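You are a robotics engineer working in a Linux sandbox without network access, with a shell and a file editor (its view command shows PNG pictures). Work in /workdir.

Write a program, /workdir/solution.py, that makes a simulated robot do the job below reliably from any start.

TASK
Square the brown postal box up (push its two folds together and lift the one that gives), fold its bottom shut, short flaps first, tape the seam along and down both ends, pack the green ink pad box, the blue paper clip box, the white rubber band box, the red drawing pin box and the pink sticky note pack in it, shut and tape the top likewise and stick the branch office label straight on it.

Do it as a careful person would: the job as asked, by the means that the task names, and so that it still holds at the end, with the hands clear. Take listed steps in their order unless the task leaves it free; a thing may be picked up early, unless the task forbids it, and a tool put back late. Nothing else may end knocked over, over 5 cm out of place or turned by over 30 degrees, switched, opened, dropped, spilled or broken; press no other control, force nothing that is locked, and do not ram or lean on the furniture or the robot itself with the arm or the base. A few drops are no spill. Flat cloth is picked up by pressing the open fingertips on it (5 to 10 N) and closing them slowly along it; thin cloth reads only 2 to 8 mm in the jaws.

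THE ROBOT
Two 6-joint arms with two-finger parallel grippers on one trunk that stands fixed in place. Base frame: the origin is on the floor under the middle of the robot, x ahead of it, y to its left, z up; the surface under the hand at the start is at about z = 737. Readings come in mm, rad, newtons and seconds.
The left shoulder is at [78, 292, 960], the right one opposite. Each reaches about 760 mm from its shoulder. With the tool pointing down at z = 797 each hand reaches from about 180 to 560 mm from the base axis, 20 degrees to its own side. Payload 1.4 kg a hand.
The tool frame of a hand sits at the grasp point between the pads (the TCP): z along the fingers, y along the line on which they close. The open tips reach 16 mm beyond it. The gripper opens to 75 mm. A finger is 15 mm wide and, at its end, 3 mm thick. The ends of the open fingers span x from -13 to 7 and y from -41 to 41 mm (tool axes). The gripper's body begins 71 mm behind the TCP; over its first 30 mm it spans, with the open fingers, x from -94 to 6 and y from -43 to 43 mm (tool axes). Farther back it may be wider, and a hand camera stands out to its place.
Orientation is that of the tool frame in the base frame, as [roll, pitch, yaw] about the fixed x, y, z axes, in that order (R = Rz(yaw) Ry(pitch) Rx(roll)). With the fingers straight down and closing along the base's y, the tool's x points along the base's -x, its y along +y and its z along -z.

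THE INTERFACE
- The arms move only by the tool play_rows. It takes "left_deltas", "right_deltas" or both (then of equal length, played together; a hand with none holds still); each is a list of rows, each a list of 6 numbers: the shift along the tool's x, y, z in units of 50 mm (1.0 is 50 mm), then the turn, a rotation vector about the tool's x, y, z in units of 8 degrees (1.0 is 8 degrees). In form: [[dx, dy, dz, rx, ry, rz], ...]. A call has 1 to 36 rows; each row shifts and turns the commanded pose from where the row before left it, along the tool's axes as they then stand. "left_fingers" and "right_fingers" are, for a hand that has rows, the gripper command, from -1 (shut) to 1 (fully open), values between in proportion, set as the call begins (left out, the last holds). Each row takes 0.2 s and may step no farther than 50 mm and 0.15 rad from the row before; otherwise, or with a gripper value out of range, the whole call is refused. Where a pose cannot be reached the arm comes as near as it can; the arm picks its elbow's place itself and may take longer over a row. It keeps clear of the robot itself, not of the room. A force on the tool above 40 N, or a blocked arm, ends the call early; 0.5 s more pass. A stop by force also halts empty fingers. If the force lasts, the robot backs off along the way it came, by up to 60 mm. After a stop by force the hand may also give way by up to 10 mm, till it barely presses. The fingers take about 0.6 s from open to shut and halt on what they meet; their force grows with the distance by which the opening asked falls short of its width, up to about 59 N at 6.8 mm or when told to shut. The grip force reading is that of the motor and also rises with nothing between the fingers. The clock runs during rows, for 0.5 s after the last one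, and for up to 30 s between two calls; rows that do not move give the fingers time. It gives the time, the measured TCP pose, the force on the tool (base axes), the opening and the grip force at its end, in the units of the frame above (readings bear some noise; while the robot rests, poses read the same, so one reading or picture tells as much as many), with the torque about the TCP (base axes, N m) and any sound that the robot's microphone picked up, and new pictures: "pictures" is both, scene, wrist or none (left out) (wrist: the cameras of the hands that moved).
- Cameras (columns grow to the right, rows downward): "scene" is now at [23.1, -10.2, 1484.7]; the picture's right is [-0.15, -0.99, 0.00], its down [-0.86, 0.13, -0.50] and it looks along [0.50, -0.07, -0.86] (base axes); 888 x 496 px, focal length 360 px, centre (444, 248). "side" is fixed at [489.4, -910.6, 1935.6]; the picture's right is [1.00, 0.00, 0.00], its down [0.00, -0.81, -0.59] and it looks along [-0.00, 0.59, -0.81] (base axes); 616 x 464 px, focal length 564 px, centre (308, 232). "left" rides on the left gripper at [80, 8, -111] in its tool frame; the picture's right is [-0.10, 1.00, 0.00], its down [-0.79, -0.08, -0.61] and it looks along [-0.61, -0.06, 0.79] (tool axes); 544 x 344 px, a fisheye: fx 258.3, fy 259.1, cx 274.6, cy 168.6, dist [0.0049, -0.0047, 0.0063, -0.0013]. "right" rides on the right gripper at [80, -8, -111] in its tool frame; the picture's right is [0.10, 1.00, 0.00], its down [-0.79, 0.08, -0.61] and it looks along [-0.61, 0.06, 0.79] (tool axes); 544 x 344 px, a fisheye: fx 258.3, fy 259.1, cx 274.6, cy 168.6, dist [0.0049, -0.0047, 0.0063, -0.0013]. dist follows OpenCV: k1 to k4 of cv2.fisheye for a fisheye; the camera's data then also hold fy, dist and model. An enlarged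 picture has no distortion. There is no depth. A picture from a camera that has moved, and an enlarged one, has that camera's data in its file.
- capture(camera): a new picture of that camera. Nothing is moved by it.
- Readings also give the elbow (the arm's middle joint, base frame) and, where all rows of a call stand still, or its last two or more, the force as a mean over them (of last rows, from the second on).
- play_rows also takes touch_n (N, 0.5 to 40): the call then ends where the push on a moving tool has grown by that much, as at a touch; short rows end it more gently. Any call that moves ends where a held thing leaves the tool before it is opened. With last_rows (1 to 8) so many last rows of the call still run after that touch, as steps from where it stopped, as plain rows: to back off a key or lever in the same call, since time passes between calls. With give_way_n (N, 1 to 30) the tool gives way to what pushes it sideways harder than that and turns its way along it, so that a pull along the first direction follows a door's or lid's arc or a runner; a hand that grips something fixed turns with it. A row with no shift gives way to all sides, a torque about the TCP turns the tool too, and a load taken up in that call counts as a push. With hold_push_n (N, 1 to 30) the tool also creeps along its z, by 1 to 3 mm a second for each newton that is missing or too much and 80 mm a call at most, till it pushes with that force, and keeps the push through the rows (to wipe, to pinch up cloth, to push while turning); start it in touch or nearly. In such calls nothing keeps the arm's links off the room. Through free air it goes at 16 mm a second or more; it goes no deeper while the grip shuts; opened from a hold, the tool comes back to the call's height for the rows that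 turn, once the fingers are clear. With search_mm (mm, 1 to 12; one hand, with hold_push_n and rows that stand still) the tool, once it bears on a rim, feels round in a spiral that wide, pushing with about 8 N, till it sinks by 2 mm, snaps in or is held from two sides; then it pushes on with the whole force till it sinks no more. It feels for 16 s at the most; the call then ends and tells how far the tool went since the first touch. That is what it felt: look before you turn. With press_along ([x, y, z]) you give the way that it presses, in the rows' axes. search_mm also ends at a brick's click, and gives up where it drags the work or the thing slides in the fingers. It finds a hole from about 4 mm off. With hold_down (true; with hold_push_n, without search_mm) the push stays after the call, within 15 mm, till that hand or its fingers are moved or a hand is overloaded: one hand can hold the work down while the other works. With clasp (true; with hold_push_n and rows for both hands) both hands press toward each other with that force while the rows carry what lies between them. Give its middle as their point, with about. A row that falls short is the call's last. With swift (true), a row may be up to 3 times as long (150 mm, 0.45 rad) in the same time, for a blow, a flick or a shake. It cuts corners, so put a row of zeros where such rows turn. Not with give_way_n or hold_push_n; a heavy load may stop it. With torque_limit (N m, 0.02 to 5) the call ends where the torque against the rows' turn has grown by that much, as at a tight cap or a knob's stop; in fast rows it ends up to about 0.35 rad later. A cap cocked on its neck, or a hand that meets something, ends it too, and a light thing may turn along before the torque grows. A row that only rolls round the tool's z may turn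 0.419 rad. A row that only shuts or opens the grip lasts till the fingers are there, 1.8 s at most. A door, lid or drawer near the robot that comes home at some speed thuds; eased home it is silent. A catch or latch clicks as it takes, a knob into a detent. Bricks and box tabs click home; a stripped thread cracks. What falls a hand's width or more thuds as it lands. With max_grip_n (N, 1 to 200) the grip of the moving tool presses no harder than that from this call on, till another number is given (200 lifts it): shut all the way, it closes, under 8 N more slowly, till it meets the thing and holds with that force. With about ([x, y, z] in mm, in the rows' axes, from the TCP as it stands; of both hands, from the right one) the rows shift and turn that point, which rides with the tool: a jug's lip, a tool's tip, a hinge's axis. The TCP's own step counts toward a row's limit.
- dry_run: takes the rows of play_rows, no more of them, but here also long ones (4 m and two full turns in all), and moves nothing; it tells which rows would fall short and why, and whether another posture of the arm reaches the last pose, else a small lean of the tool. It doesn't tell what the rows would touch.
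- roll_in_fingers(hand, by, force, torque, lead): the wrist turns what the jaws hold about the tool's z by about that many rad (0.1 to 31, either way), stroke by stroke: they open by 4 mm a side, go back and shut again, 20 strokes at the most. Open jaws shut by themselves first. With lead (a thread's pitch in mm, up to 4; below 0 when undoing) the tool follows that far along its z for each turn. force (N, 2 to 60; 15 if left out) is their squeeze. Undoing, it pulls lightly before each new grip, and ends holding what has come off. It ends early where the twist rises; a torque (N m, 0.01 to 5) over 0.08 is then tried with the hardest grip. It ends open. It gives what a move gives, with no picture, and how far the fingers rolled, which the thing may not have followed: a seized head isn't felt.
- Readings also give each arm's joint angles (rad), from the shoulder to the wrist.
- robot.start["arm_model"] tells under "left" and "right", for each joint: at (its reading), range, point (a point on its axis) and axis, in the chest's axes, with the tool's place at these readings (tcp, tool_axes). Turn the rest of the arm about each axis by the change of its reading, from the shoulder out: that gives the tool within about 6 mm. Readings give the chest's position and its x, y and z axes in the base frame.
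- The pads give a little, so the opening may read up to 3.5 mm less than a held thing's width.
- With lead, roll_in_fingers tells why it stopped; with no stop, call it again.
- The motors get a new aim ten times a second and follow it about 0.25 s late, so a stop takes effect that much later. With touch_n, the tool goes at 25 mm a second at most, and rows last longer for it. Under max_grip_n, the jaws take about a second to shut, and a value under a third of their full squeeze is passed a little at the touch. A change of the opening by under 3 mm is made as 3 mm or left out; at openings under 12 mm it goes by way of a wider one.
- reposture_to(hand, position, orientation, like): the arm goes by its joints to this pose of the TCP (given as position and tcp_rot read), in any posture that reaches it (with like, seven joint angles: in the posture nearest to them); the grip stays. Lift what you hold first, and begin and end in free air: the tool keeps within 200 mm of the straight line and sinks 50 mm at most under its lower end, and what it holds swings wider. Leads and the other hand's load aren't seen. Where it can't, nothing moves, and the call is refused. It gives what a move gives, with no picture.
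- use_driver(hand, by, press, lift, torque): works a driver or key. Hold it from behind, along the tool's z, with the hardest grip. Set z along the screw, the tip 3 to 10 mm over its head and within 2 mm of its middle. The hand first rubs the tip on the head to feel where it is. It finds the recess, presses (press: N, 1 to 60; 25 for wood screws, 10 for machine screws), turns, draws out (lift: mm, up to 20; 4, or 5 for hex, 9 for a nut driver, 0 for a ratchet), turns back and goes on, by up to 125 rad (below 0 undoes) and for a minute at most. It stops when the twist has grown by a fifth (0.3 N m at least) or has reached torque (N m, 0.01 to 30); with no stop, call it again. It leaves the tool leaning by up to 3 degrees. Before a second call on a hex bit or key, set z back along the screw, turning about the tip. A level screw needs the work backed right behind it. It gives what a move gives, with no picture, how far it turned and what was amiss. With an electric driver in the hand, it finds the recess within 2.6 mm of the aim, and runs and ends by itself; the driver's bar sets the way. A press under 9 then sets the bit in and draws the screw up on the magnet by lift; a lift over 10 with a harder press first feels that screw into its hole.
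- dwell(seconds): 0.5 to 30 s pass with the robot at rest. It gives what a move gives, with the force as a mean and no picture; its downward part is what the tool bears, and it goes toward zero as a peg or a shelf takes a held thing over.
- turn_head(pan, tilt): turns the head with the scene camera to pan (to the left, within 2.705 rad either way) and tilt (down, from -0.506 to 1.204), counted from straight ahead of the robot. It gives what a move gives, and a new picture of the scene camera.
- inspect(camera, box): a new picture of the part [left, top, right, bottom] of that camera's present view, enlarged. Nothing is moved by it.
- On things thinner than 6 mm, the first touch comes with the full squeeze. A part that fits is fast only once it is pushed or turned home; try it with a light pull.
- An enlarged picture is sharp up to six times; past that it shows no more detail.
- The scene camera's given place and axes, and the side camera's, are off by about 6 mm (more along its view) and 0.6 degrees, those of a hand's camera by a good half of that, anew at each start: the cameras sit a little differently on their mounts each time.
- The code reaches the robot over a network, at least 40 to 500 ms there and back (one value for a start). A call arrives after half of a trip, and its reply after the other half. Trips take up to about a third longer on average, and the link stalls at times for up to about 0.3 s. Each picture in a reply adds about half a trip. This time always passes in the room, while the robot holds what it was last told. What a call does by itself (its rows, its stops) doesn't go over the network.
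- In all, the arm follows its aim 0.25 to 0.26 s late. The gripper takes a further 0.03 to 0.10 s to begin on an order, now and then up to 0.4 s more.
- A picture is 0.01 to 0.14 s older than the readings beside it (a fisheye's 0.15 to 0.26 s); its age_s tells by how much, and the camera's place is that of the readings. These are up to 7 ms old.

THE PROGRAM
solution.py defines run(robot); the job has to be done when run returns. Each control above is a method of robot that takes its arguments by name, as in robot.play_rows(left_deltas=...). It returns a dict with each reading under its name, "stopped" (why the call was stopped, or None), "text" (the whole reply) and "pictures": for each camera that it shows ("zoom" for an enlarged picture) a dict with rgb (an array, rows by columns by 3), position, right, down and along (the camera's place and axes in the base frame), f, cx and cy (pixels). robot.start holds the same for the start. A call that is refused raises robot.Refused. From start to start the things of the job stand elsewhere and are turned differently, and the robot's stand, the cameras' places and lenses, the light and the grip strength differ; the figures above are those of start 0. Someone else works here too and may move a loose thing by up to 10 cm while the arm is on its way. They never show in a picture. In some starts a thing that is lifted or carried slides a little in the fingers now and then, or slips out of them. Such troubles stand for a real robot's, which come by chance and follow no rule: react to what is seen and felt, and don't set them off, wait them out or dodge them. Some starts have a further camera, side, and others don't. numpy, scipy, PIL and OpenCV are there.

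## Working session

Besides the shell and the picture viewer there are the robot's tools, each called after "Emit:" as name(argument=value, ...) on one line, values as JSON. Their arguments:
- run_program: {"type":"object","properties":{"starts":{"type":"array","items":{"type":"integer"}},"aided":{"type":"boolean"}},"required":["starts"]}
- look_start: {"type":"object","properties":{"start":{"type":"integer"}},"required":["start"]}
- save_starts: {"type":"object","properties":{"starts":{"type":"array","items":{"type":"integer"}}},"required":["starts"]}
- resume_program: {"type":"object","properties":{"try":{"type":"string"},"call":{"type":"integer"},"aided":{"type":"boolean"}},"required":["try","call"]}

Start 0 reads:
time_s: 0.0
left_position: [278.0, 184.6, 1010.9]
left_tcp_rot: [-3.136, 0.004, 3.138]
left_force: [0.3, -0.4, 0.6]
left_moment: [0.01, 0.0, -0.01]
left_finger_gap: 75.0
left_grip_force: 0.1
left_joint angles: [0.414, 0.054, 0.0, 1.646, 1.436, 1.567, 0.41]
left_elbow: [91.3, 286.1, 1224.1]
right_position: [269.7, -38.9, 951.6]
right_tcp_rot: [-3.14, 0.007, -3.126]
right_force: [-0.3, -1.1, -0.2]
right_moment: [0.0, -0.02, -0.04]
right_finger_gap: 75.0
right_grip_force: 0.1
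right_joint angles: [0.805, 0.356, 0.0, 1.517, 1.267, 1.578, 0.789]
right_elbow: [138.2, -218.9, 1208.0]
chest position: [0.1, 0.0, 959.9]
chest axes: [[1.0, 0.0004, 0.0], [-0.0004, 1.0, 0.0], [0.0, 0.0, 1.0]]
head pan, tilt: [-0.147, 1.044]
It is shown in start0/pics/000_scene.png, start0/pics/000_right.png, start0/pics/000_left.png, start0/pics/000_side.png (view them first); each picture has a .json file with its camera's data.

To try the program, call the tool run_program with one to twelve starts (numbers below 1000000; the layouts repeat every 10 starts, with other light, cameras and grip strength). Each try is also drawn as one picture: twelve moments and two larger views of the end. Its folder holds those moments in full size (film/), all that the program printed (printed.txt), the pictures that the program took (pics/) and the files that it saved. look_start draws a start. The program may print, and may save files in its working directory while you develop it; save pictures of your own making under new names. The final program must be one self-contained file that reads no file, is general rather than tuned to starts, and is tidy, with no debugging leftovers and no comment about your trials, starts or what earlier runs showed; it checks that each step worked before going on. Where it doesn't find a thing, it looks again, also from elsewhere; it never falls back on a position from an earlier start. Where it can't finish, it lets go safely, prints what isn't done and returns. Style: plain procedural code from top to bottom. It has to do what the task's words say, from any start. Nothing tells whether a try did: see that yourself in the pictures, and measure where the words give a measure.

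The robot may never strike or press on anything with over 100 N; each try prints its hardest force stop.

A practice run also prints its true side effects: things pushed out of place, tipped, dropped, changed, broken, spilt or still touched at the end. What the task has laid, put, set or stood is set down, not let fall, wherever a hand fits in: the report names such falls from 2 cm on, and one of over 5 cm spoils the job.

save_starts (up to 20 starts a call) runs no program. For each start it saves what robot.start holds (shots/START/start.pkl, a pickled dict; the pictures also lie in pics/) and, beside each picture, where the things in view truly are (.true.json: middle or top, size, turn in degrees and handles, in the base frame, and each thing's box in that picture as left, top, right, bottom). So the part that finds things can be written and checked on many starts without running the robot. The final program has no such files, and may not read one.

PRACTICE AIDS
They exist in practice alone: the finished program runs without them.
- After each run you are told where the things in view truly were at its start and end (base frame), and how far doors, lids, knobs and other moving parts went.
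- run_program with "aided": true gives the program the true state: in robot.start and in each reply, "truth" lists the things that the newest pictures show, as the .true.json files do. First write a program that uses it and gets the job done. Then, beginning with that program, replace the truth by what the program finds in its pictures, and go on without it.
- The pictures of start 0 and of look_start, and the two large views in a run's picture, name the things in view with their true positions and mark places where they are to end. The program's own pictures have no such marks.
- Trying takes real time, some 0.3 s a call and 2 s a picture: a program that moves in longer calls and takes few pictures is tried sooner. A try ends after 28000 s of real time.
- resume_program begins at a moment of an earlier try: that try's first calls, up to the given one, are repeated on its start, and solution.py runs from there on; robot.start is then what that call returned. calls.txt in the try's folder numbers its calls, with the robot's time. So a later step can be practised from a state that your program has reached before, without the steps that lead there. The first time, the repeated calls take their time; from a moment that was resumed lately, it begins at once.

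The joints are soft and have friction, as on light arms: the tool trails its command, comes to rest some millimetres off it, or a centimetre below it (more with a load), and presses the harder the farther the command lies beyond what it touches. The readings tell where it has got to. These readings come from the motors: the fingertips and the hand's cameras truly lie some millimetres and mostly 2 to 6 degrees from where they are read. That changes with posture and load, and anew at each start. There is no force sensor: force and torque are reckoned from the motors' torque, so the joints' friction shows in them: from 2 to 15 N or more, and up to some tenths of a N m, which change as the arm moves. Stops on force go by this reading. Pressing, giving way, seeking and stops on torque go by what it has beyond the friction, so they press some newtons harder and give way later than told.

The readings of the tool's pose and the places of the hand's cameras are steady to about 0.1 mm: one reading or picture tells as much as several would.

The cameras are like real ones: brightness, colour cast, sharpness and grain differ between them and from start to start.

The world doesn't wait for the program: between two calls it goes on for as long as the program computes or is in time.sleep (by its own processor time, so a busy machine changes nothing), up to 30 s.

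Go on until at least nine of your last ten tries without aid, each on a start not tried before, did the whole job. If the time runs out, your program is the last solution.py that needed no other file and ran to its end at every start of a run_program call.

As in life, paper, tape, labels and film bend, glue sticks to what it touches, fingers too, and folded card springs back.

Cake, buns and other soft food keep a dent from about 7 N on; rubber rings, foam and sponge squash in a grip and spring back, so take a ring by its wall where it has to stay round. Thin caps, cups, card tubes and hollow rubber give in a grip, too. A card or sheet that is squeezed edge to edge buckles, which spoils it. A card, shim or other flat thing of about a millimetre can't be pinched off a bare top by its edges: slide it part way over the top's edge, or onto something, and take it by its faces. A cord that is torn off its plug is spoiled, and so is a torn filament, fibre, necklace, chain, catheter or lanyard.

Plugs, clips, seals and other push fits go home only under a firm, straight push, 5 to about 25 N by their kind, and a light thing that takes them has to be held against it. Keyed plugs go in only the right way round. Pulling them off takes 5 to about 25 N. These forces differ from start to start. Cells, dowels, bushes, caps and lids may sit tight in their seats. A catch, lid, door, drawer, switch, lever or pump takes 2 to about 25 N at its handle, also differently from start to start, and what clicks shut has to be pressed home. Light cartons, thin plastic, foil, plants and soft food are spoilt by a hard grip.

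```bash
cd /workdir; ls -laR . | head -50; cat start0/pics/*.json; nproc; free -g; python3 -V
```

```text
.:
total 16
drwxr-xr-x  4 agent agent 4096 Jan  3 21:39 .
drwxr-xr-x 22 root  root  4096 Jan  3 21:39 ..
drwxr-xr-x  2 agent agent 4096 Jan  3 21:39 pics
drwxr-xr-x  3 agent agent 4096 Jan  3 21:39 start0

./pics:
total 8
drwxr-xr-x 2 agent agent 4096 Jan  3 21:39 .
drwxr-xr-x 4 agent agent 4096 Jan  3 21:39 ..

./start0:
total 12
drwxr-xr-x 3 agent agent 4096 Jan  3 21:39 .
drwxr-xr-x 4 agent agent 4096 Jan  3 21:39 ..
drwxr-xr-x 2 agent agent 4096 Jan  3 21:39 pics

./start0/pics:
total 1468
drwxr-xr-x 2 agent agent   4096 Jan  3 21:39 .
drwxr-xr-x 3 agent agent   4096 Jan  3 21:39 ..
-rw-r--r-- 1 agent agent    274 Jan  1  1970 000_left.json
-rw-r--r-- 1 agent agent 246848 Jan  1  1970 000_left.png
-rw-r--r-- 1 agent agent    274 Jan  1  1970 000_right.json
-rw-r--r-- 1 agent agent 242305 Jan  1  1970 000_right.png
-rw-r--r-- 1 agent agent    196 Jan  1  1970 000_scene.json
-rw-r--r-- 1 agent agent 593083 Jan  1  1970 000_scene.png
-rw-r--r-- 1 agent agent    191 Jan  1  1970 000_side.json
-rw-r--r-- 1 agent agent 386596 Jan  1  1970 000_side.png
{"position": [196.1, 193.7, 1122.4], "right": [0.0998, 0.995, -0.0041], "down": [0.7851, -0.0762, 0.6147], "along": [0.6113, -0.0646, -0.7887], "f": 258.3, "cx": 274.6, "cy": 168.6, "fy": 259.1, "dist": [0.0049, -0.0047, 0.0063, -0.0013], "model": "fisheye", "age_s": 0.172}{"position": [188.0, -48.3, 1061.3], "right": [-0.1136, 0.9935, -0.0016], "down": [0.7813, 0.0904, 0.6176], "along": [0.6138, 0.0689, -0.7865], "f": 258.3, "cx": 274.6, "cy": 168.6, "fy": 259.1, "dist": [0.0049, -0.0047, 0.0063, -0.0013], "model": "fisheye", "age_s": 0.186}{"position": [23.1, -10.2, 1484.7], "right": [-0.1452, -0.9894, 0.0], "down": [-0.8551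, 0.1255, -0.5031], "along": [0.4978, -0.0731, -0.8642], "f": 360.5, "cx": 444.0, "cy": 248.0, "age_s": 0.106}{"position": [489.4, -910.6, 1935.6], "right": [1.0, 0.0021, 0.0], "down": [0.0017, -0.807, -0.5905], "along": [-0.0012, 0.5905, -0.807], "f": 563.6, "cx": 308.0, "cy": 232.0, "age_s": 0.101}2
               total        used        free      shared  buff/cache   available
Mem:               3           0           3           0           0           3
Swap:              0           0           0
Python 3.13.15
```

View /workdir/start0/pics/000_scene.png

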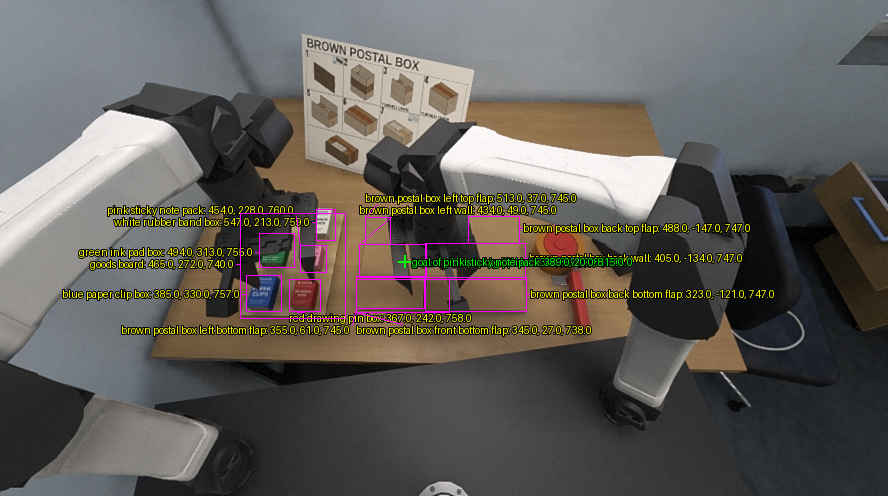

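View /workdir/start0/pics/000_side.png

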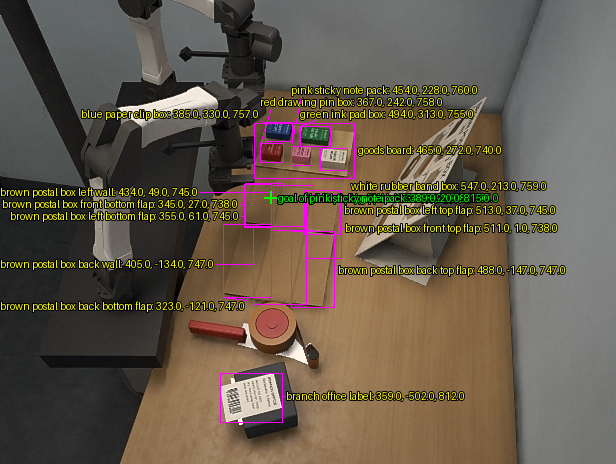

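View /workdir/start0/pics/000_left.png

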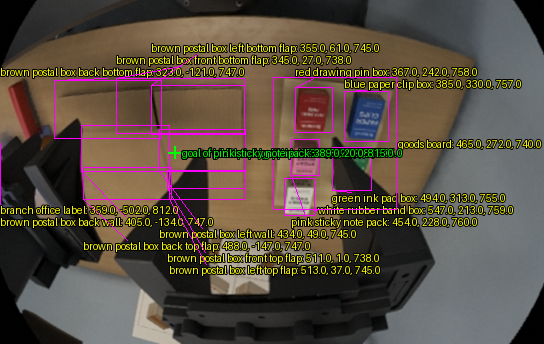

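View /workdir/start0/pics/000_right.png

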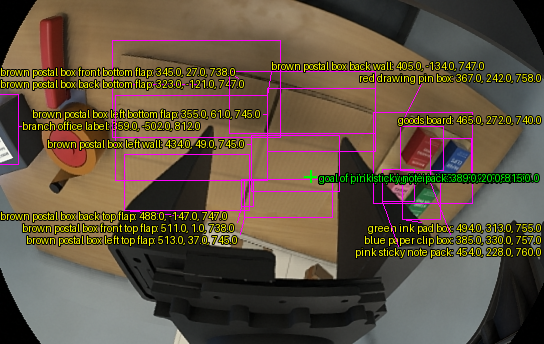

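Emit:
save_starts(starts=[0,1,2,3,4,5,6,7,8,9,10,11,12,13,14,15,16,17,18,19])

```text
shots/0: start.pkl, pics/000_scene.true.json, pics/000_right.true.json, pics/000_left.true.json, pics/000_side.true.json
shots/1: start.pkl, pics/000_scene.true.json, pics/000_right.true.json, pics/000_left.true.json, pics/000_side.true.json
shots/2: start.pkl, pics/000_scene.true.json, pics/000_right.true.json, pics/000_left.true.json, pics/000_side.true.json
shots/3: start.pkl, pics/000_scene.true.json, pics/000_right.true.json, pics/000_left.true.json, pics/000_side.true.json
shots/4: start.pkl, pics/000_scene.true.json, pics/000_right.true.json, pics/000_left.true.json, pics/000_side.true.json
shots/5: start.pkl, pics/000_scene.true.json, pics/000_right.true.json, pics/000_left.true.json, pics/000_side.true.json
shots/6: start.pkl, pics/000_scene.true.json, pics/000_right.true.json, pics/000_left.true.json, pics/000_side.true.json
shots/7: start.pkl, pics/000_scene.true.json, pics/000_right.true.json, pics/000_left.true.json, pics/000_side.true.json
shots/8: start.pkl, pics/000_scene.true.json, pics/000_right.true.json, pics/000_left.true.json, pics/000_side.true.json
shots/9: start.pkl, pics/000_scene.true.json, pics/000_right.true.json, pics/000_left.true.json, pics/000_side.true.json
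shots/10: start.pkl, pics/000_scene.true.json, pics/000_right.true.json, pics/000_left.true.json, pics/000_side.true.json
shots/11: start.pkl, pics/000_scene.true.json, pics/000_right.true.json, pics/000_left.true.json, pics/000_side.true.json
shots/12: start.pkl, pics/000_scene.true.json, pics/000_right.true.json, pics/000_left.true.json, pics/000_side.true.json
shots/13: start.pkl, pics/000_scene.true.json, pics/000_right.true.json, pics/000_left.true.json, pics/000_side.true.json
shots/14: start.pkl, pics/000_scene.true.json, pics/000_right.true.json, pics/000_left.true.json, pics/000_side.true.json
shots/15: start.pkl, pics/000_scene.true.json, pics/000_right.true.json, pics/000_left.true.json, pics/000_side.true.json
shots/16: start.pkl, pics/000_scene.true.json, pics/000_right.true.json, pics/000_left.true.json, pics/000_side.true.json
shots/17: start.pkl, pics/000_scene.true.json, pics/000_right.true.json, pics/000_left.true.json, pics/000_side.true.json
shots/18: start.pkl, pics/000_scene.true.json, pics/000_right.true.json, pics/000_left.true.json, pics/000_side.true.json
shots/19: start.pkl, pics/000_scene.true.json, pics/000_right.true.json, pics/000_left.true.json, pics/000_side.true.json
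```

```bash
cd /workdir; ls shots/0/pics; python3 -c "
import json,pickle
d=json.load(open('shots/0/pics/000_side.true.json'))
print(type(d))
for t in (d if isinstance(d,list) else d.items()): print(t)
print()
d=json.load(open('shots/0/pics/000_scene.true.json'))
for t in (d if isinstance(d,list) else d.items()): print(t)
s=pickle.load(open('shots/0/start.pkl','rb'))
for k,v in s.items():
    if k!='pictures': print(k,v)
for k,v in s['pictures'].items(): print(k,{a:(b.shape if a=='rgb' else b) for a,b in v.items()})
"; pip list 2>/dev/null
```

```text
000_left.json
000_left.png
000_left.true.json
000_right.json
000_right.png
000_right.true.json
000_scene.json
000_scene.png
000_scene.true.json
000_side.json
000_side.png
000_side.true.json
<class 'dict'>
('time_s', 0.0)
('things', [{'name': 'green ink pad box', 'centre': [494.0, 313.0, 755.0], 'size': [52.0, 84.0, 22.0], 'yaw': -99.0, 'tilt': 0, 'foot_top_z': [744.0, 766.0], 'box': [300, 126, 330, 146]}, {'name': 'brown postal box inside', 'top': [389.0, 20.0, 815.0], 'size': [208.0, 138.0], 'yaw': -99.0}, {'name': 'blue paper clip box', 'centre': [385.0, 330.0, 757.0], 'size': [46.0, 72.0, 26.0], 'yaw': -99.0, 'tilt': 0, 'foot_top_z': [744.0, 770.0], 'box': [265, 122, 292, 141]}, {'name': 'white rubber band box', 'centre': [547.0, 213.0, 759.0], 'size': [48.0, 70.0, 30.0], 'yaw': -99.0, 'tilt': 0, 'foot_top_z': [744.0, 774.0], 'box': [320, 148, 347, 170]}, {'name': 'red drawing pin box', 'centre': [367.0, 242.0, 758.0], 'size': [44.0, 60.0, 28.0], 'yaw': -99.0, 'tilt': 0, 'foot_top_z': [744.0, 772.0], 'box': [260, 143, 283, 162]}, {'name': 'pink sticky note pack', 'centre': [454.0, 228.0, 760.0], 'size': [40.0, 52.0, 32.0], 'yaw': -99.0, 'tilt': 0, 'foot_top_z': [744.0, 776.0], 'box': [291, 146, 311, 165]}, {'name': 'branch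 office label', 'centre': [359.0, -502.0, 812.0], 'size': [76.0, 114.0, 0.0], 'yaw': -75.0, 'tilt': 0, 'foot_top_z': [811.0, 812.0], 'box': [220, 373, 282, 422]}, {'name': 'brown postal box back bottom flap', 'centre': [323.0, -121.0, 747.0], 'handles': [[288.0, -152.0, 747.0]], 'moves': 'turns', 'axis': [-0.15, -0.99, 0.0], 'pivot': [360.0, -127.0, 747.0], 'now': 0.0, 'shut_open': [90.0, 0.0], 'box': [223, 224, 271, 297]}, {'name': 'brown postal box front bottom flap', 'centre': [345.0, 27.0, 738.0], 'handles': [[321.0, 67.0, 738.0]], 'moves': 'turns', 'axis': [0.15, 0.99, 0.0], 'pivot': [383.0, 21.0, 738.0], 'now': 0.0, 'shut_open': [90.0, 0.0], 'box': [244, 184, 271, 227]}, {'name': 'brown postal box left bottom flap', 'centre': [355.0, 61.0, 745.0], 'handles': [[321.0, 42.0, 746.0]], 'moves': 'turns', 'axis': [-0.15, -0.99, 0.03], 'pivot': [392.0, 55.0, 745.0], 'now': 0.0, 'shut_open': [90.0, 0.0], 'box': [245, 183, 283, 226]}, {'name': 'brown postal box back wall', 'centre': [405.0, -134.0, 747.0], 'moves': 'turns', 'axis': [-0.99, 0.15, 0.0], 'pivot': [389.0, -243.0, 745.0], 'now': 178.0, 'shut_open': [90.0, 0.0], 'box': [253, 226, 306, 304]}, {'name': 'brown postal box left wall', 'centre': [434.0, 49.0, 745.0], 'moves': 'turns', 'axis': [-0.99, 0.15, 0.0], 'pivot': [422.0, -25.0, 746.0], 'now': 2.0, 'shut_open': [90.0, 0.0], 'box': [273, 185, 313, 230]}, {'name': 'brown postal box back top flap', 'centre': [488.0, -147.0, 747.0], 'handles': [[518.0, -151.0, 747.0]], 'moves': 'turns', 'axis': [0.15, 0.99, 0.0], 'pivot': [450.0, -141.0, 747.0], 'now': 0.0, 'shut_open': [90.0, 0.0], 'box': [291, 231, 334, 307]}, {'name': 'brown postal box front top flap', 'centre': [511.0, 1.0, 738.0], 'handles': [[540.0, -3.0, 738.0]], 'moves': 'turns', 'axis': [-0.15, -0.99, 0.0],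 'pivot': [473.0, 7.0, 738.0], 'now': 0.0, 'shut_open': [90.0, 0.0], 'box': [306, 194, 341, 258]}, {'name': 'brown postal box left top flap', 'centre': [513.0, 37.0, 745.0], 'handles': [[542.0, 32.0, 745.0]], 'moves': 'turns', 'axis': [0.15, 0.99, -0.03], 'pivot': [475.0, 42.0, 745.0], 'now': 0.0, 'shut_open': [90.0, 0.0], 'box': [304, 190, 340, 234]}, {'name': 'goods board', 'centre': [465.0, 272.0, 740.0], 'size': [180.0, 270.0, 8.0], 'yaw': -99.0, 'tilt': 0, 'foot_top_z': [736.0, 744.0], 'box': [254, 123, 354, 178]}])

('time_s', 0.0)
('things', [{'name': 'green ink pad box', 'centre': [494.0, 313.0, 755.0], 'size': [52.0, 84.0, 22.0], 'yaw': -99.0, 'tilt': 0, 'foot_top_z': [744.0, 766.0], 'box': [259, 233, 294, 267]}, {'name': 'brown postal box inside', 'top': [389.0, 20.0, 815.0], 'size': [208.0, 138.0], 'yaw': -99.0}, {'name': 'blue paper clip box', 'centre': [385.0, 330.0, 757.0], 'size': [46.0, 72.0, 26.0], 'yaw': -99.0, 'tilt': 0, 'foot_top_z': [744.0, 770.0], 'box': [246, 275, 281, 311]}, {'name': 'white rubber band box', 'centre': [547.0, 213.0, 759.0], 'size': [48.0, 70.0, 30.0], 'yaw': -99.0, 'tilt': 0, 'foot_top_z': [744.0, 774.0], 'box': [316, 209, 335, 240]}, {'name': 'red drawing pin box', 'centre': [367.0, 242.0, 758.0], 'size': [44.0, 60.0, 28.0], 'yaw': -99.0, 'tilt': 0, 'foot_top_z': [744.0, 772.0], 'box': [289, 279, 320, 311]}, {'name': 'pink sticky note pack', 'centre': [454.0, 228.0, 760.0], 'size': [40.0, 52.0, 32.0], 'yaw': -99.0, 'tilt': 0, 'foot_top_z': [744.0, 776.0], 'box': [300, 245, 326, 272]}, {'name': 'branch office label', 'centre': [359.0, -502.0, 812.0], 'size': [76.0, 114.0, 0.0], 'yaw': -75.0, 'tilt': 0, 'foot_top_z': [811.0, 812.0]}, {'name': 'brown postal box back bottom flap', 'centre': [323.0, -121.0, 747.0], 'handles': [[288.0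, -152.0, 747.0]], 'moves': 'turns', 'axis': [-0.15, -0.99, 0.0], 'pivot': [360.0, -127.0, 747.0], 'now': 0.0, 'shut_open': [90.0, 0.0], 'box': [425, 277, 526, 311]}, {'name': 'brown postal box front bottom flap', 'centre': [345.0, 27.0, 738.0], 'handles': [[321.0, 67.0, 738.0]], 'moves': 'turns', 'axis': [0.15, 0.99, 0.0], 'pivot': [383.0, 21.0, 738.0], 'now': 0.0, 'shut_open': [90.0, 0.0], 'box': [356, 279, 449, 312]}, {'name': 'brown postal box left bottom flap', 'centre': [355.0, 61.0, 745.0], 'handles': [[321.0, 42.0, 746.0]], 'moves': 'turns', 'axis': [-0.15, -0.99, 0.03], 'pivot': [392.0, 55.0, 745.0], 'now': 0.0, 'shut_open': [90.0, 0.0], 'box': [356, 276, 424, 308]}, {'name': 'brown postal box back wall', 'centre': [405.0, -134.0, 747.0], 'moves': 'turns', 'axis': [-0.99, 0.15, 0.0], 'pivot': [389.0, -243.0, 745.0], 'now': 178.0, 'shut_open': [90.0, 0.0], 'box': [425, 243, 525, 279]}, {'name': 'brown postal box left wall', 'centre': [434.0, 49.0, 745.0], 'moves': 'turns', 'axis': [-0.99, 0.15, 0.0], 'pivot': [422.0, -25.0, 746.0], 'now': 2.0, 'shut_open': [90.0, 0.0], 'box': [359, 244, 426, 277]}, {'name': 'brown postal box back top flap', 'centre': [488.0, -147.0, 747.0], 'handles': [[518.0, -151.0, 747.0]], 'moves': 'turns', 'axis': [0.15, 0.99, 0.0], 'pivot': [450.0, -141.0, 747.0], 'now': 0.0, 'shut_open': [90.0, 0.0], 'box': [468, 216, 519, 243]}, {'name': 'brown postal box front top flap', 'centre': [511.0, 1.0, 738.0], 'handles': [[540.0, -3.0, 738.0]], 'moves': 'turns', 'axis': [-0.15, -0.99, 0.0], 'pivot': [473.0, 7.0, 738.0], 'now': 0.0, 'shut_open': [90.0, 0.0]}, {'name': 'brown postal box left top flap', 'centre': [513.0, 37.0, 745.0], 'handles': [[542.0, 32.0, 745.0]], 'moves': 'turns', 'axis': [0.15, 0.99, -0.03], 'pivot': [475.0, 42.0, 745.0], 'now':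 0.0, 'shut_open': [90.0, 0.0], 'box': [365, 217, 390, 244]}, {'name': 'goods board', 'centre': [465.0, 272.0, 740.0], 'size': [180.0, 270.0, 8.0], 'yaw': -99.0, 'tilt': 0, 'foot_top_z': [736.0, 744.0], 'box': [240, 213, 345, 318]}])
stopped None
text time_s: 0.0
left_position: [278.0, 184.6, 1010.9]
left_tcp_rot: [-3.136, 0.004, 3.138]
left_force: [0.3, -0.4, 0.6]
left_moment: [0.01, 0.0, -0.01]
left_finger_gap: 75.0
left_grip_force: 0.1
left_joint angles: [0.414, 0.054, 0.0, 1.646, 1.436, 1.567, 0.41]
left_elbow: [91.3, 286.1, 1224.1]
right_position: [269.7, -38.9, 951.6]
right_tcp_rot: [-3.14, 0.007, -3.126]
right_force: [-0.3, -1.1, -0.2]
right_moment: [0.0, -0.02, -0.04]
right_finger_gap: 75.0
right_grip_force: 0.1
right_joint angles: [0.805, 0.356, 0.0, 1.517, 1.267, 1.578, 0.789]
right_elbow: [138.2, -218.9, 1208.0]
chest position: [0.1, 0.0, 959.9]
chest axes: [[1.0, 0.0004, 0.0], [-0.0004, 1.0, 0.0], [0.0, 0.0, 1.0]]
head pan, tilt: [-0.147, 1.044]
time_s 0.0
left_position [278.0, 184.6, 1010.9]
left_tcp_rot [-3.136, 0.004, 3.138]
left_force [0.3, -0.4, 0.6]
left_moment [0.01, 0.0, -0.01]
left_finger_gap 75.0
left_grip_force 0.1
left_joint angles [0.414, 0.054, 0.0, 1.646, 1.436, 1.567, 0.41]
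left_elbow [91.3, 286.1, 1224.1]
right_position [269.7, -38.9, 951.6]
right_tcp_rot [-3.14, 0.007, -3.126]
right_force [-0.3, -1.1, -0.2]
right_moment [0.0, -0.02, -0.04]
right_finger_gap 75.0
right_grip_force 0.1
right_joint angles [0.805, 0.356, 0.0, 1.517, 1.267, 1.578, 0.789]
right_elbow [138.2, -218.9, 1208.0]
chest position [0.1, 0.0, 959.9]
chest axes [[1.0, 0.0004, 0.0], [-0.0004, 1.0, 0.0], [0.0, 0.0, 1.0]]
head pan, tilt [-0.147, 1.044]
arm_model {'left': {'at': [0.41364, 0.05445, 0.0, 1.64654, 1.43606, 1.56678, 0.41033], 'range': [[-2.58309, 3.01942], [-1.53589, 2.05949], [0.0, 0.0], [0.03491, 3.05433], [-1.53589, 1.53589], [0.03491, 3.10669], [-2.05949, 2.05949]], 'point': [[60.0, 300.0, -40.9], [78.3, 291.9, 0.0], [78.3, 291.9, 0.0], [91.4, 286.2, 263.6], [321.0, 185.4, 291.3], [357.5, 169.4, 217.5], [321.4, 185.1, 182.0]], 'axis': [[0.0, 0.0, -1.0], [0.402, 0.9156, 0.0], [0.0, 0.0, 0.0], [0.402, 0.9156, 0.0], [0.402, 0.9156, 0.0], [0.9156, -0.402, 0.0046], [-0.0026, 0.0055, 1.0]], 'slides': [False, False, False, False, False, False, False], 'tcp': [277.8, 184.5, 50.9], 'tool_axes': [[-1.0, 0.0035, -0.0026], [0.0035, 1.0, -0.0055], [0.0026, -0.0055, -1.0]]}, 'right': {'at': [0.8039, 0.35535, 0.0, 1.51634, 1.26659, 1.57708, 0.78889], 'range': [[-2.58309, 3.01942], [-1.53589, 2.05949], [0.0, 0.0], [0.03491, 3.05433], [-1.53589, 1.53589], [0.03491, 3.10669], [-2.05949, 2.05949]], 'point': [[60.0, -300.0, -40.9], [73.9, -285.6, 0.0], [73.9, -285.6, 0.0], [137.6, -219.4, 247.5], [312.3, -38.2, 232.2], [339.9, -9.6, 158.3], [312.7, -38.1, 122.9]], 'axis': [[0.0, 0.0, 1.0], [-0.72, 0.6939, 0.0], [0.0, 0.0, 0.0], [-0.72, 0.6939, 0.0], [-0.72, 0.6939, 0.0], [-0.6939, -0.72, -0.0033], [0.0068, -0.0019, -1.0]], 'slides': [False, False, False, False, False, False, False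], 'tcp': [269.6, -39.0, -8.4], 'tool_axes': [[-0.9999, -0.015, -0.0068], [-0.015, 0.9999, -0.002], [0.0068, -0.0019, -1.0]]}}
scene {'position': array([  23.1,  -10.2, 1484.7]), 'right': array([-0.1452, -0.9894,  0.    ]), 'down': array([-0.8551,  0.1255, -0.5031]), 'along': array([ 0.4978, -0.0731, -0.8642]), 'f': 360.5, 'cx': 444.0, 'cy': 248.0, 'age_s': 0.106, 'rgb': (496, 888, 3)}
right {'position': array([ 188. ,  -48.3, 1061.3]), 'right': array([-0.1136,  0.9935, -0.0016]), 'down': array([0.7813, 0.0904, 0.6176]), 'along': array([ 0.6138,  0.0689, -0.7865]), 'f': 258.3, 'cx': 274.6, 'cy': 168.6, 'fy': 259.1, 'dist': array([ 0.0049, -0.0047,  0.0063, -0.0013]), 'model': 'fisheye', 'age_s': 0.186, 'rgb': (344, 544, 3)}
left {'position': array([ 196.1,  193.7, 1122.4]), 'right': array([ 0.0998,  0.995 , -0.0041]), 'down': array([ 0.7851, -0.0762,  0.6147]), 'along': array([ 0.6113, -0.0646, -0.7887]), 'f': 258.3, 'cx': 274.6, 'cy': 168.6, 'fy': 259.1, 'dist': array([ 0.0049, -0.0047,  0.0063, -0.0013]), 'model': 'fisheye', 'age_s': 0.172, 'rgb': (344, 544, 3)}
side {'position': array([ 489.4, -910.6, 1935.6]), 'right': array([1.    , 0.0021, 0.    ]), 'down': array([ 0.0017, -0.807 , -0.5905]), 'along': array([-0.0012,  0.5905, -0.807 ]), 'f': 563.6, 'cx': 308.0, 'cy': 232.0, 'age_s': 0.101, 'rgb': (464, 616, 3)}
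```

```bash
cd /workdir; mkdir -p v; python3 -c "
import pickle,numpy as np
from PIL import Image
ims=[pickle.load(open(f'shots/{i}/start.pkl','rb'))['pictures']['side']['rgb'] for i in range(12)]
print([i.shape for i in ims])
W=np.vstack([np.hstack(ims[r*3:r*3+3]) for r in range(4)])
Image.fromarray(W).save('v/sides.png')
"
```

```text
[(464, 616, 3), (464, 616, 3), (464, 616, 3), (464, 616, 3), (464, 616, 3), (464, 616, 3), (464, 616, 3), (464, 616, 3), (464, 616, 3), (464, 616, 3), (464, 616, 3), (464, 616, 3)]
```

View /workdir/v/sides.png

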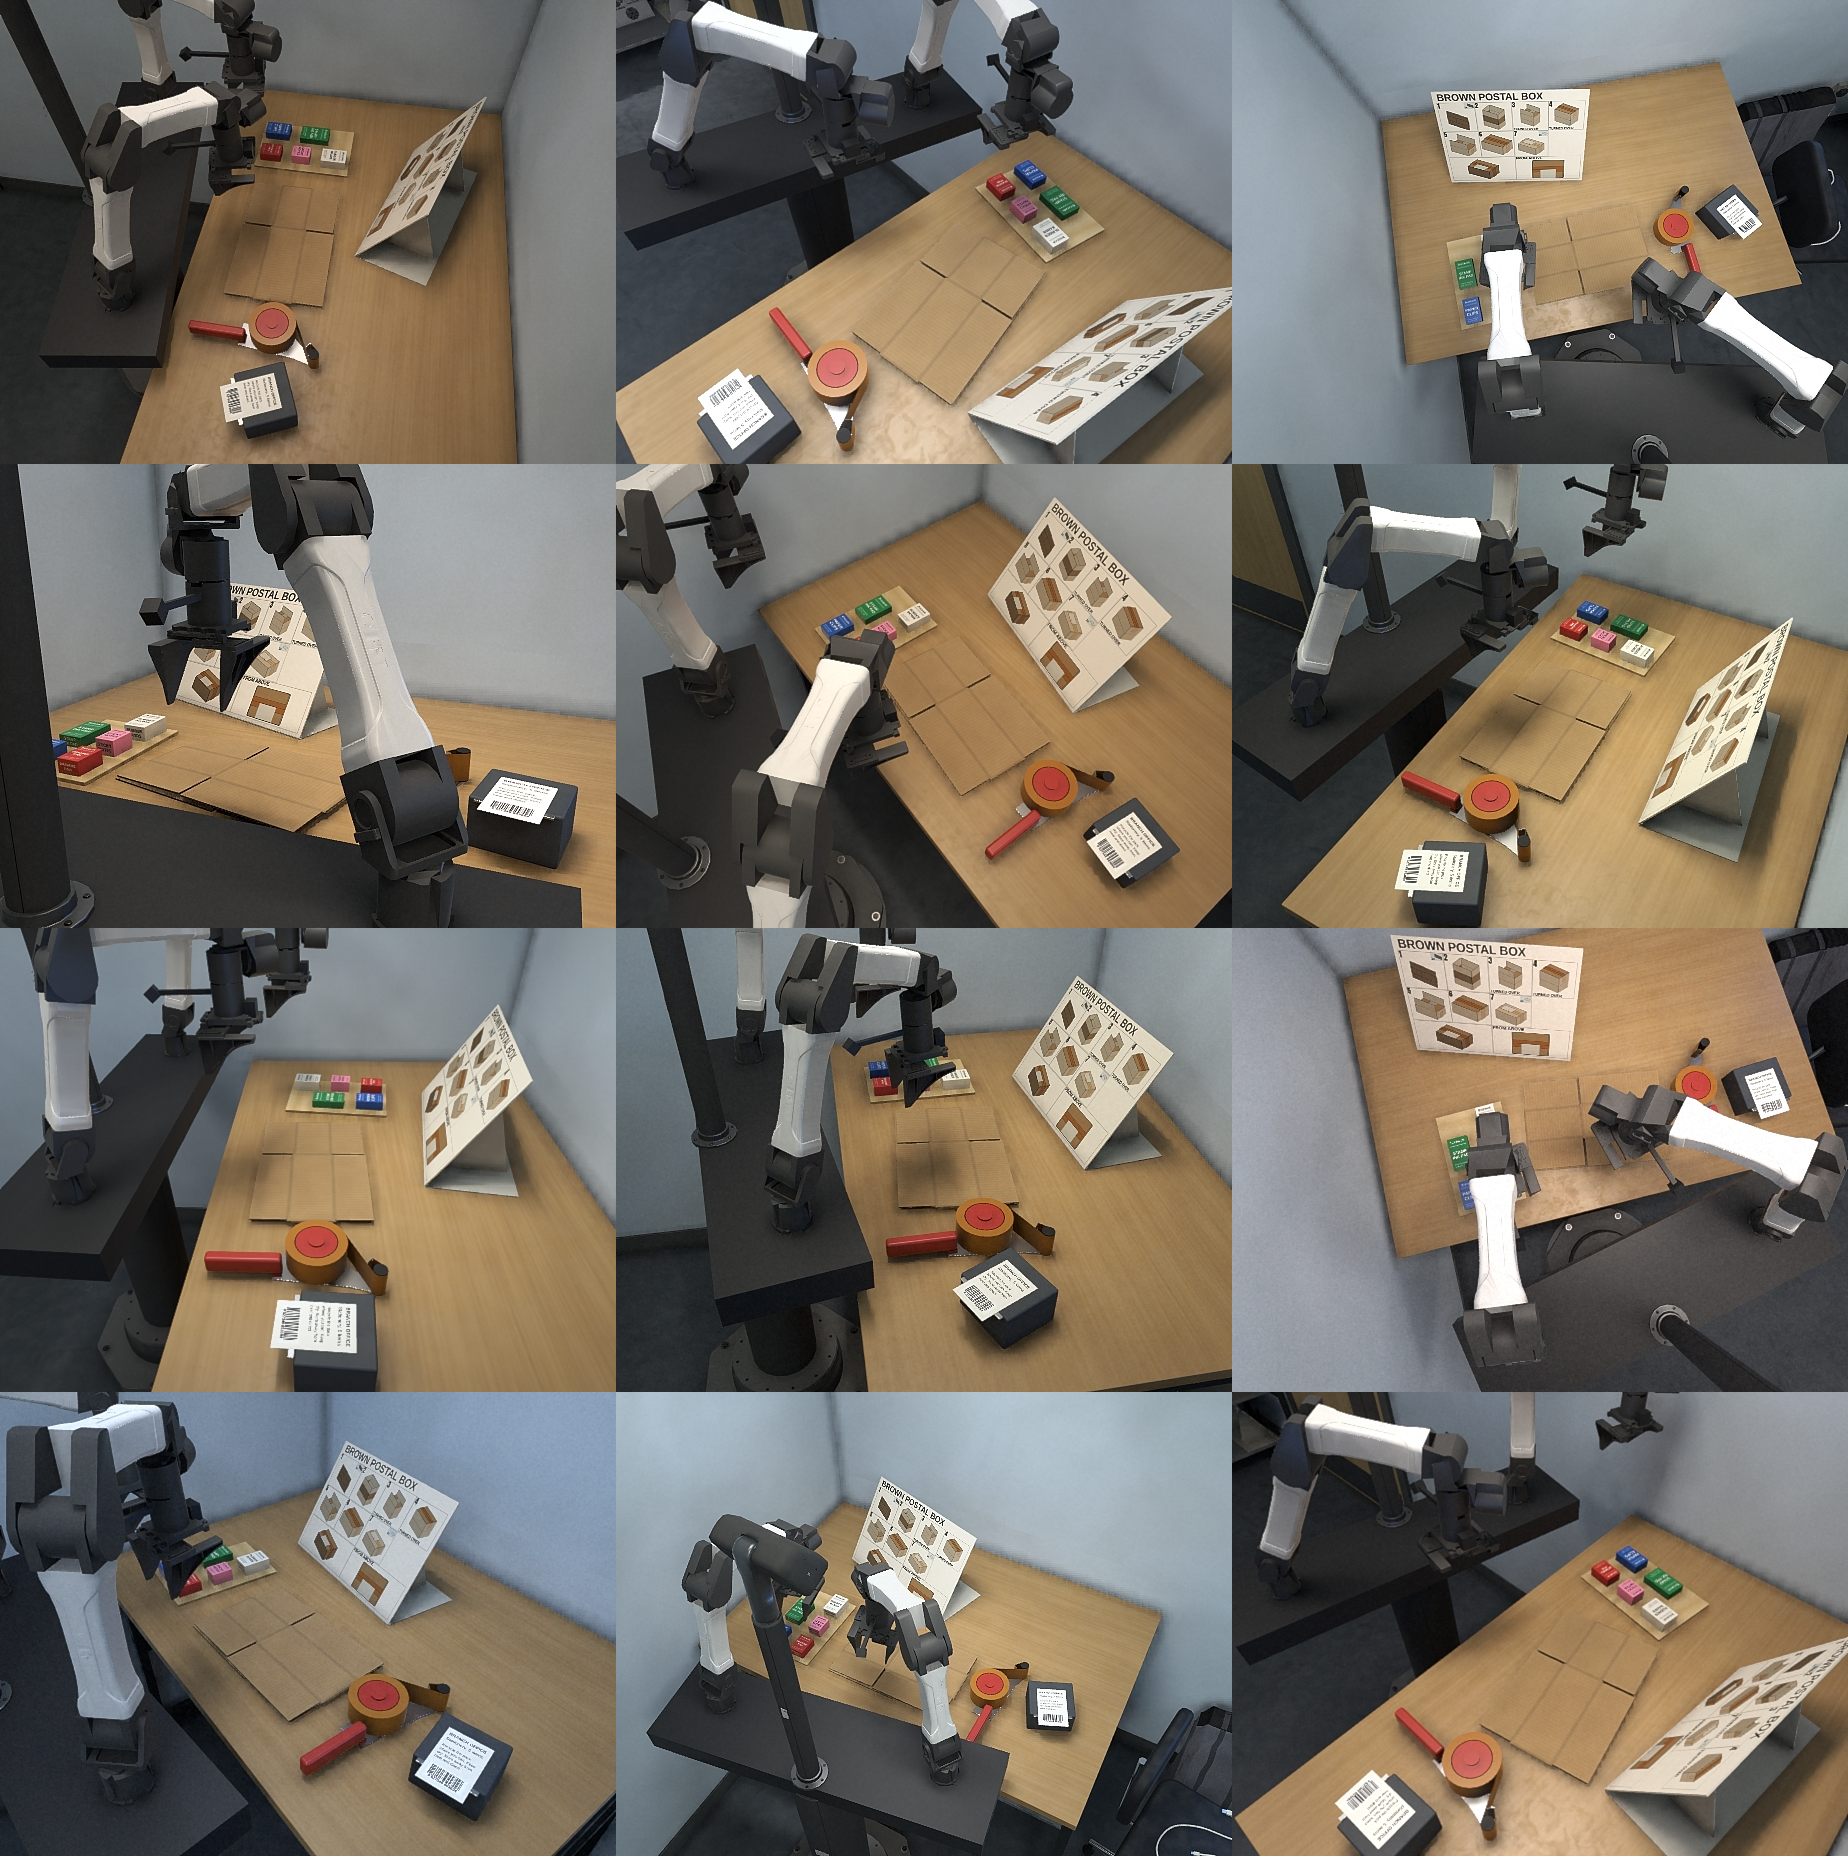

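```bash
cd /workdir; python3 -c "
import json,pickle,glob
for i in range(20):
    T={}
    for f in glob.glob(f'shots/{i}/pics/*.true.json'):
        for t in json.load(open(f))['things']: T[t['name']]=t
    s=pickle.load(open(f'shots/{i}/start.pkl','rb'))
    print(i, s['chest position'], s['head pan, tilt'], list(s['pictures']), s['pictures']['scene']['f'])
    for n,t in sorted(T.items()):
        if ('flap' in n) : continue
        if i>=10 and not ('inside' in n or 'label' in n): continue
        if 'wall' in n: print('   ',n,t['centre'],t['pivot'],t['now']); continue
        print('   ',n,t.get('centre',t.get('top')),t['size'],t['yaw'])
"; python3 -c "
import importlib
for m in ['mujoco','matplotlib','torch','sklearn','skimage','numba','cv2','scipy']:
    try: print(m, importlib.import_module(m).__version__)
    except Exception as e: print(m,'no')
"
```

```text
0 [0.1, 0.0, 959.9] [-0.147, 1.044] ['scene', 'right', 'left', 'side'] 360.5
    blue paper clip box [385.0, 330.0, 757.0] [46.0, 72.0, 26.0] -99.0
    branch office label [359.0, -502.0, 812.0] [76.0, 114.0, 0.0] -75.0
    brown postal box back wall [405.0, -134.0, 747.0] [389.0, -243.0, 745.0] 178.0
    brown postal box inside [389.0, 20.0, 815.0] [208.0, 138.0] -99.0
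    brown postal box left wall [434.0, 49.0, 745.0] [422.0, -25.0, 746.0] 2.0
    goods board [465.0, 272.0, 740.0] [180.0, 270.0, 8.0] -99.0
    green ink pad box [494.0, 313.0, 755.0] [52.0, 84.0, 22.0] -99.0
    pink sticky note pack [454.0, 228.0, 760.0] [40.0, 52.0, 32.0] -99.0
    red drawing pin box [367.0, 242.0, 758.0] [44.0, 60.0, 28.0] -99.0
    white rubber band box [547.0, 213.0, 759.0] [48.0, 70.0, 30.0] -99.0
mujoco 3.10.0
matplotlib no
torch no
sklearn no
skimage no
numba no
cv2 4.12.0
scipy 1.16.1Traceback (most recent call last):
  File "<string>", line 8, in <module>
    print(i, s['chest position'], s['head pan, tilt'], list(s['pictures']), s['pictures']['scene']['f'])
                                  ~^^^^^^^^^^^^^^^^^^
KeyError: 'head pan, tilt'
```

```bash
cd /workdir; python3 -c "
import json,pickle,glob
for i in range(20):
    T={}
    for f in glob.glob(f'shots/{i}/pics/*.true.json'):
        for t in json.load(open(f))['things']: T[t['name']]=t
    s=pickle.load(open(f'shots/{i}/start.pkl','rb'))
    c=s['pictures']['scene']
    print(i, s['chest position'], s.get('head pan, tilt'), list(s['pictures']), c['f'],c['position'],c['along'],c['rgb'].shape)
    o=''
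    for n,t in sorted(T.items()):
        if ('flap' in n) : continue
        if not ('inside' in n or 'label' in n or 'board' in n or 'wall' in n or 'tape' in n): continue
        if 'wall' in n: o+=f' | {n[17:]} {t[\"pivot\"]} {t[\"now\"]}'; continue
        o+=f' | {n[-6:]} {t.get(\"centre\",t.get(\"top\"))} {t[\"size\"][:2]} {t[\"yaw\"]}'
    print(o.replace('.0',''))
"
```

```text
0 [0.1, 0.0, 959.9] [-0.147, 1.044] ['scene', 'right', 'left', 'side'] 360.5 [  23.1  -10.2 1484.7] [ 0.4978 -0.0731 -0.8642] (496, 888, 3)
 |  label [359, -502, 812] [76, 114] -75 | back wall [389, -243, 745] 178 | inside [389, 20, 815] [208, 138] -99 | left wall [422, -25, 746] 2 |  board [465, 272, 740] [180, 270] -99
1 [0.1, -0.2, 960.0] None ['scene', 'right', 'left', 'side'] 681.4 [  17.8 -869.8 2244.8] [ 0.2741  0.5352 -0.799 ] (496, 888, 3)
 |  label [605, -331, 820] [76, 114] -74 | inside [500, 170, 823] [208, 138] -65 | left wall [553, 150, 754] 2 |  board [436, 430, 748] [180, 270] -86
2 [-0.1, 0.1, 960.0] None ['scene', 'right', 'left', 'side'] 543.2 [ 986.1 -439.6 1530.4] [-0.4898  0.5432 -0.6819] (496, 888, 3)
 |  label [580, -300, 823] [76, 114] -52 | back wall [513, -37, 757] 178 | inside [412, 206, 827] [208, 138] -76 | left wall [460, 177, 757] 2 |  board [382, 454, 752] [180, 270] -75
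3 [-0.0, 0.1, 959.9] None ['scene', 'right', 'left', 'side'] 624.3 [ 341.8 -811.6 1963.3] [ 0.0659  0.5996 -0.7976] (496, 888, 3)
 |  label [406, -366, 825] [76, 114] -100 | back wall [440, -109, 759] 178 | inside [455, 153, 828] [208, 138] -102 | left wall [486, 106, 759] 2 | right wall [471, 38, 753] 2
4 [-0.0, -0.1, 960.1] None ['scene', 'right', 'left', 'side'] 681.4 [  39.3 -739.3 2321.1] [ 0.2404  0.516  -0.8222] (496, 888, 3)
 |  label [691, -254, 805] [76, 114] -83 | back wall [586, -14, 739] 178 | inside [504, 235, 809] [208, 138] -80 | left wall [550, 203, 739] 2 |  board [457, 480, 734] [180, 270] -76 | pe gun [603, -110, 759] [307, 125] 15
5 [-0.0, 0.2, 960.1] None ['scene', 'right', 'left', 'side'] 523.1 [ 276.2 -697.2 1532.9] [ 0.1545  0.6246 -0.7655] (496, 888, 3)
 |  label [471, -401, 807] [76, 114] -57 | back wall [422, -131, 741] 178 | inside [353, 123, 810] [208, 138] -83 | left wall [397, 88, 741] 2 |  board [358, 399, 736] [180, 270] -88
6 [0.0, 0.1, 959.8] None ['scene', 'right', 'left', 'side'] 681.4 [ -70.3 -702.6 1389.8] [ 0.5985  0.5658 -0.5672] (496, 888, 3)
 |  label [492, -503, 817] [76, 114] -90 | back wall [467, -230, 751] 178 | inside [413, 27, 820] [208, 138] -87 | left wall [455, -11, 751] 2 | right wall [459, -81, 745] 2 |  board [506, 280, 746] [180, 270] 87
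7 [-0.0, 0.0, 960.2] None ['scene', 'right', 'left', 'side'] 508.2 [ 650.9 -685.9 1588.3] [-0.252   0.5978 -0.761 ] (496, 888, 3)
 |  label [344, -509, 806] [76, 114] -75 | back wall [391, -237, 739] 178 | inside [422, 24, 809] [208, 138] -105 | left wall [449, -25, 740] 2 | right wall [431, -92, 734] 2
8 [0.0, 0.0, 960.1] None ['scene', 'right', 'left', 'side'] 681.4 [ 744.7 -876.1 1901.4] [-0.2092  0.6108 -0.7637] (496, 888, 3)
 |  label [320, -496, 809] [76, 114] -99 | back wall [393, -262, 743] 178 | inside [448, -5, 812] [208, 138] -111 | left wall [471, -56, 743] 2 |  board [500, 228, 738] [180, 270] -100
9 [0.0, 0.1, 960.1] None ['scene', 'right', 'left', 'side'] 681.4 [ -433.1 -1280.9  1818.2] [ 0.479   0.6681 -0.5694] (496, 888, 3)
 |  label [451, -566, 814] [76, 114] -80 | back wall [470, -302, 748] 178 | inside [446, -40, 817] [208, 138] -94 | left wall [483, -83, 748] 2 | right wall [479, -152, 742] 2 |  board [533, 223, 743] [180, 270] -100
10 [0.0, -0.2, 960.1] None ['scene', 'right', 'left', 'side'] 465.3 [ 629.4 -671.5 1649.1] [-0.1855  0.589  -0.7866] (496, 888, 3)
 |  label [359, -502, 816] [76, 114] -75 | back wall [389, -243, 750] 178 | inside [389, 20, 819] [208, 138] -99 | left wall [422, -25, 750] 2 |  board [465, 272, 745] [180, 270] -99
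11 [0.1, 0.2, 960.1] None ['scene', 'right', 'left', 'side'] 447.3 [ 336.7 -547.  1640.2] [ 0.0813  0.5989 -0.7967] (496, 888, 3)
 |  label [605, -331, 819] [76, 114] -74 | back wall [645, -50, 752] 178 | inside [500, 170, 822] [208, 138] -65 | left wall [553, 150, 753] 2 | right wall [582, 86, 747] 2 |  board [436, 430, 747] [180, 270] -86 | pe gun [577, -171, 772] [307, 125] 13
12 [0.1, 0.1, 960.0] None ['scene', 'right', 'left', 'side'] 420.0 [ 693.8 -452.1 1669.5] [-0.1316  0.5312 -0.837 ] (496, 888, 3)
 |  label [580, -300, 808] [76, 114] -52 | back wall [513, -37, 741] 178 | inside [412, 206, 811] [208, 138] -76 | left wall [460, 177, 742] 2 | right wall [476, 109, 736] 2 |  board [382, 454, 736] [180, 270] -75
13 [-0.0, 0.1, 960.1] None ['scene', 'right', 'left', 'side'] 554.0 [ 776.6 -632.1 1595.9] [-0.2789  0.6584 -0.699 ] (496, 888, 3)
 |  label [406, -366, 821] [76, 114] -100 | back wall [440, -109, 754] 178 | inside [455, 153, 824] [208, 138] -102 | right wall [471, 38, 749] 2 | pe gun [464, -211, 774] [307, 125] -3
14 [0.0, -0.1, 960.0] None ['scene', 'right', 'left', 'side'] 455.8 [ 716.  -543.3 1584.9] [-0.1675  0.6345 -0.7545] (496, 888, 3)
 |  label [691, -254, 813] [76, 114] -83 | back wall [586, -14, 747] 178 | inside [504, 235, 816] [208, 138] -80 | left wall [550, 203, 747] 2 | right wall [561, 134, 741] 2 |  board [457, 480, 742] [180, 270] -76 | pe gun [603, -110, 767] [307, 125] 15
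15 [-0.1, 0.2, 960.2] None ['scene', 'right', 'left', 'side'] 681.4 [ -362.6 -1736.5  2025.3] [ 0.3232  0.792  -0.518 ] (496, 888, 3)
 |  label [471, -401, 809] [76, 114] -57 | back wall [422, -131, 743] 178 | inside [353, 123, 813] [208, 138] -83 | left wall [397, 88, 743] 2 |  board [358, 399, 738] [180, 270] -88
16 [-0.1, 0.1, 960.2] None ['scene', 'right', 'left', 'side'] 537.9 [ 812.3  329.2 1674.2] [-0.3531 -0.2756 -0.8941] (496, 888, 3)
 |  label [492, -503, 819] [76, 114] -90 | back wall [467, -230, 752] 178 | inside [413, 27, 822] [208, 138] -87 | left wall [455, -11, 753] 2 | right wall [459, -81, 747] 2 |  board [506, 280, 747] [180, 270] 87
17 [0.0, 0.2, 960.1] None ['scene', 'right', 'left', 'side'] 511.8 [ 659.4 -676.1 1594.1] [-0.2629  0.5901 -0.7633] (496, 888, 3)
 |  label [343, -509, 807] [76, 114] -75 | inside [422, 24, 810] [208, 138] -105 | left wall [449, -25, 741] 2 | right wall [431, -92, 735] 2 |  board [473, 271, 735] [180, 270] -99 | feeder [368, -502, 769] [120, 118] -75 | pe gun [369, -327, 760] [307, 125] -9
18 [0.0, -0.2, 960.0] [-0.157, 1.037] ['scene', 'right', 'left', 'side'] 366.3 [  23.4  -11.  1485.2] [ 0.5023 -0.0793 -0.861 ] (496, 888, 3)
 |  label [320, -496, 818] [76, 114] -99 | back wall [393, -262, 752] 178 | inside [448, -5, 821] [208, 138] -111 | left wall [471, -56, 752] 2
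19 [-0.1, -0.1, 960.1] None ['scene', 'right', 'left', 'side'] 602.5 [  471.1 -1026.3  1858. ] [ 0.001   0.6406 -0.7679] (496, 888, 3)
 |  label [451, -566, 805] [76, 114] -80 | back wall [470, -302, 739] 178 | inside [446, -40, 808] [208, 138] -94 | left wall [483, -83, 739] 2 | right wall [479, -152, 733] 2 |  board [533, 223, 734] [180, 270] -100
```

```bash
cd /workdir; python3 -c "
import pickle,numpy as np,cv2
from PIL import Image
ims=[cv2.resize(pickle.load(open(f'shots/{i}/start.pkl','rb'))['pictures']['scene']['rgb'],(500,280),interpolation=cv2.INTER_AREA) for i in range(20)]
W=np.vstack([np.hstack(ims[r*4:r*4+4]) for r in range(5)])
Image.fromarray(W).save('v/scenes.png')
"
```

```text
(no output)
```

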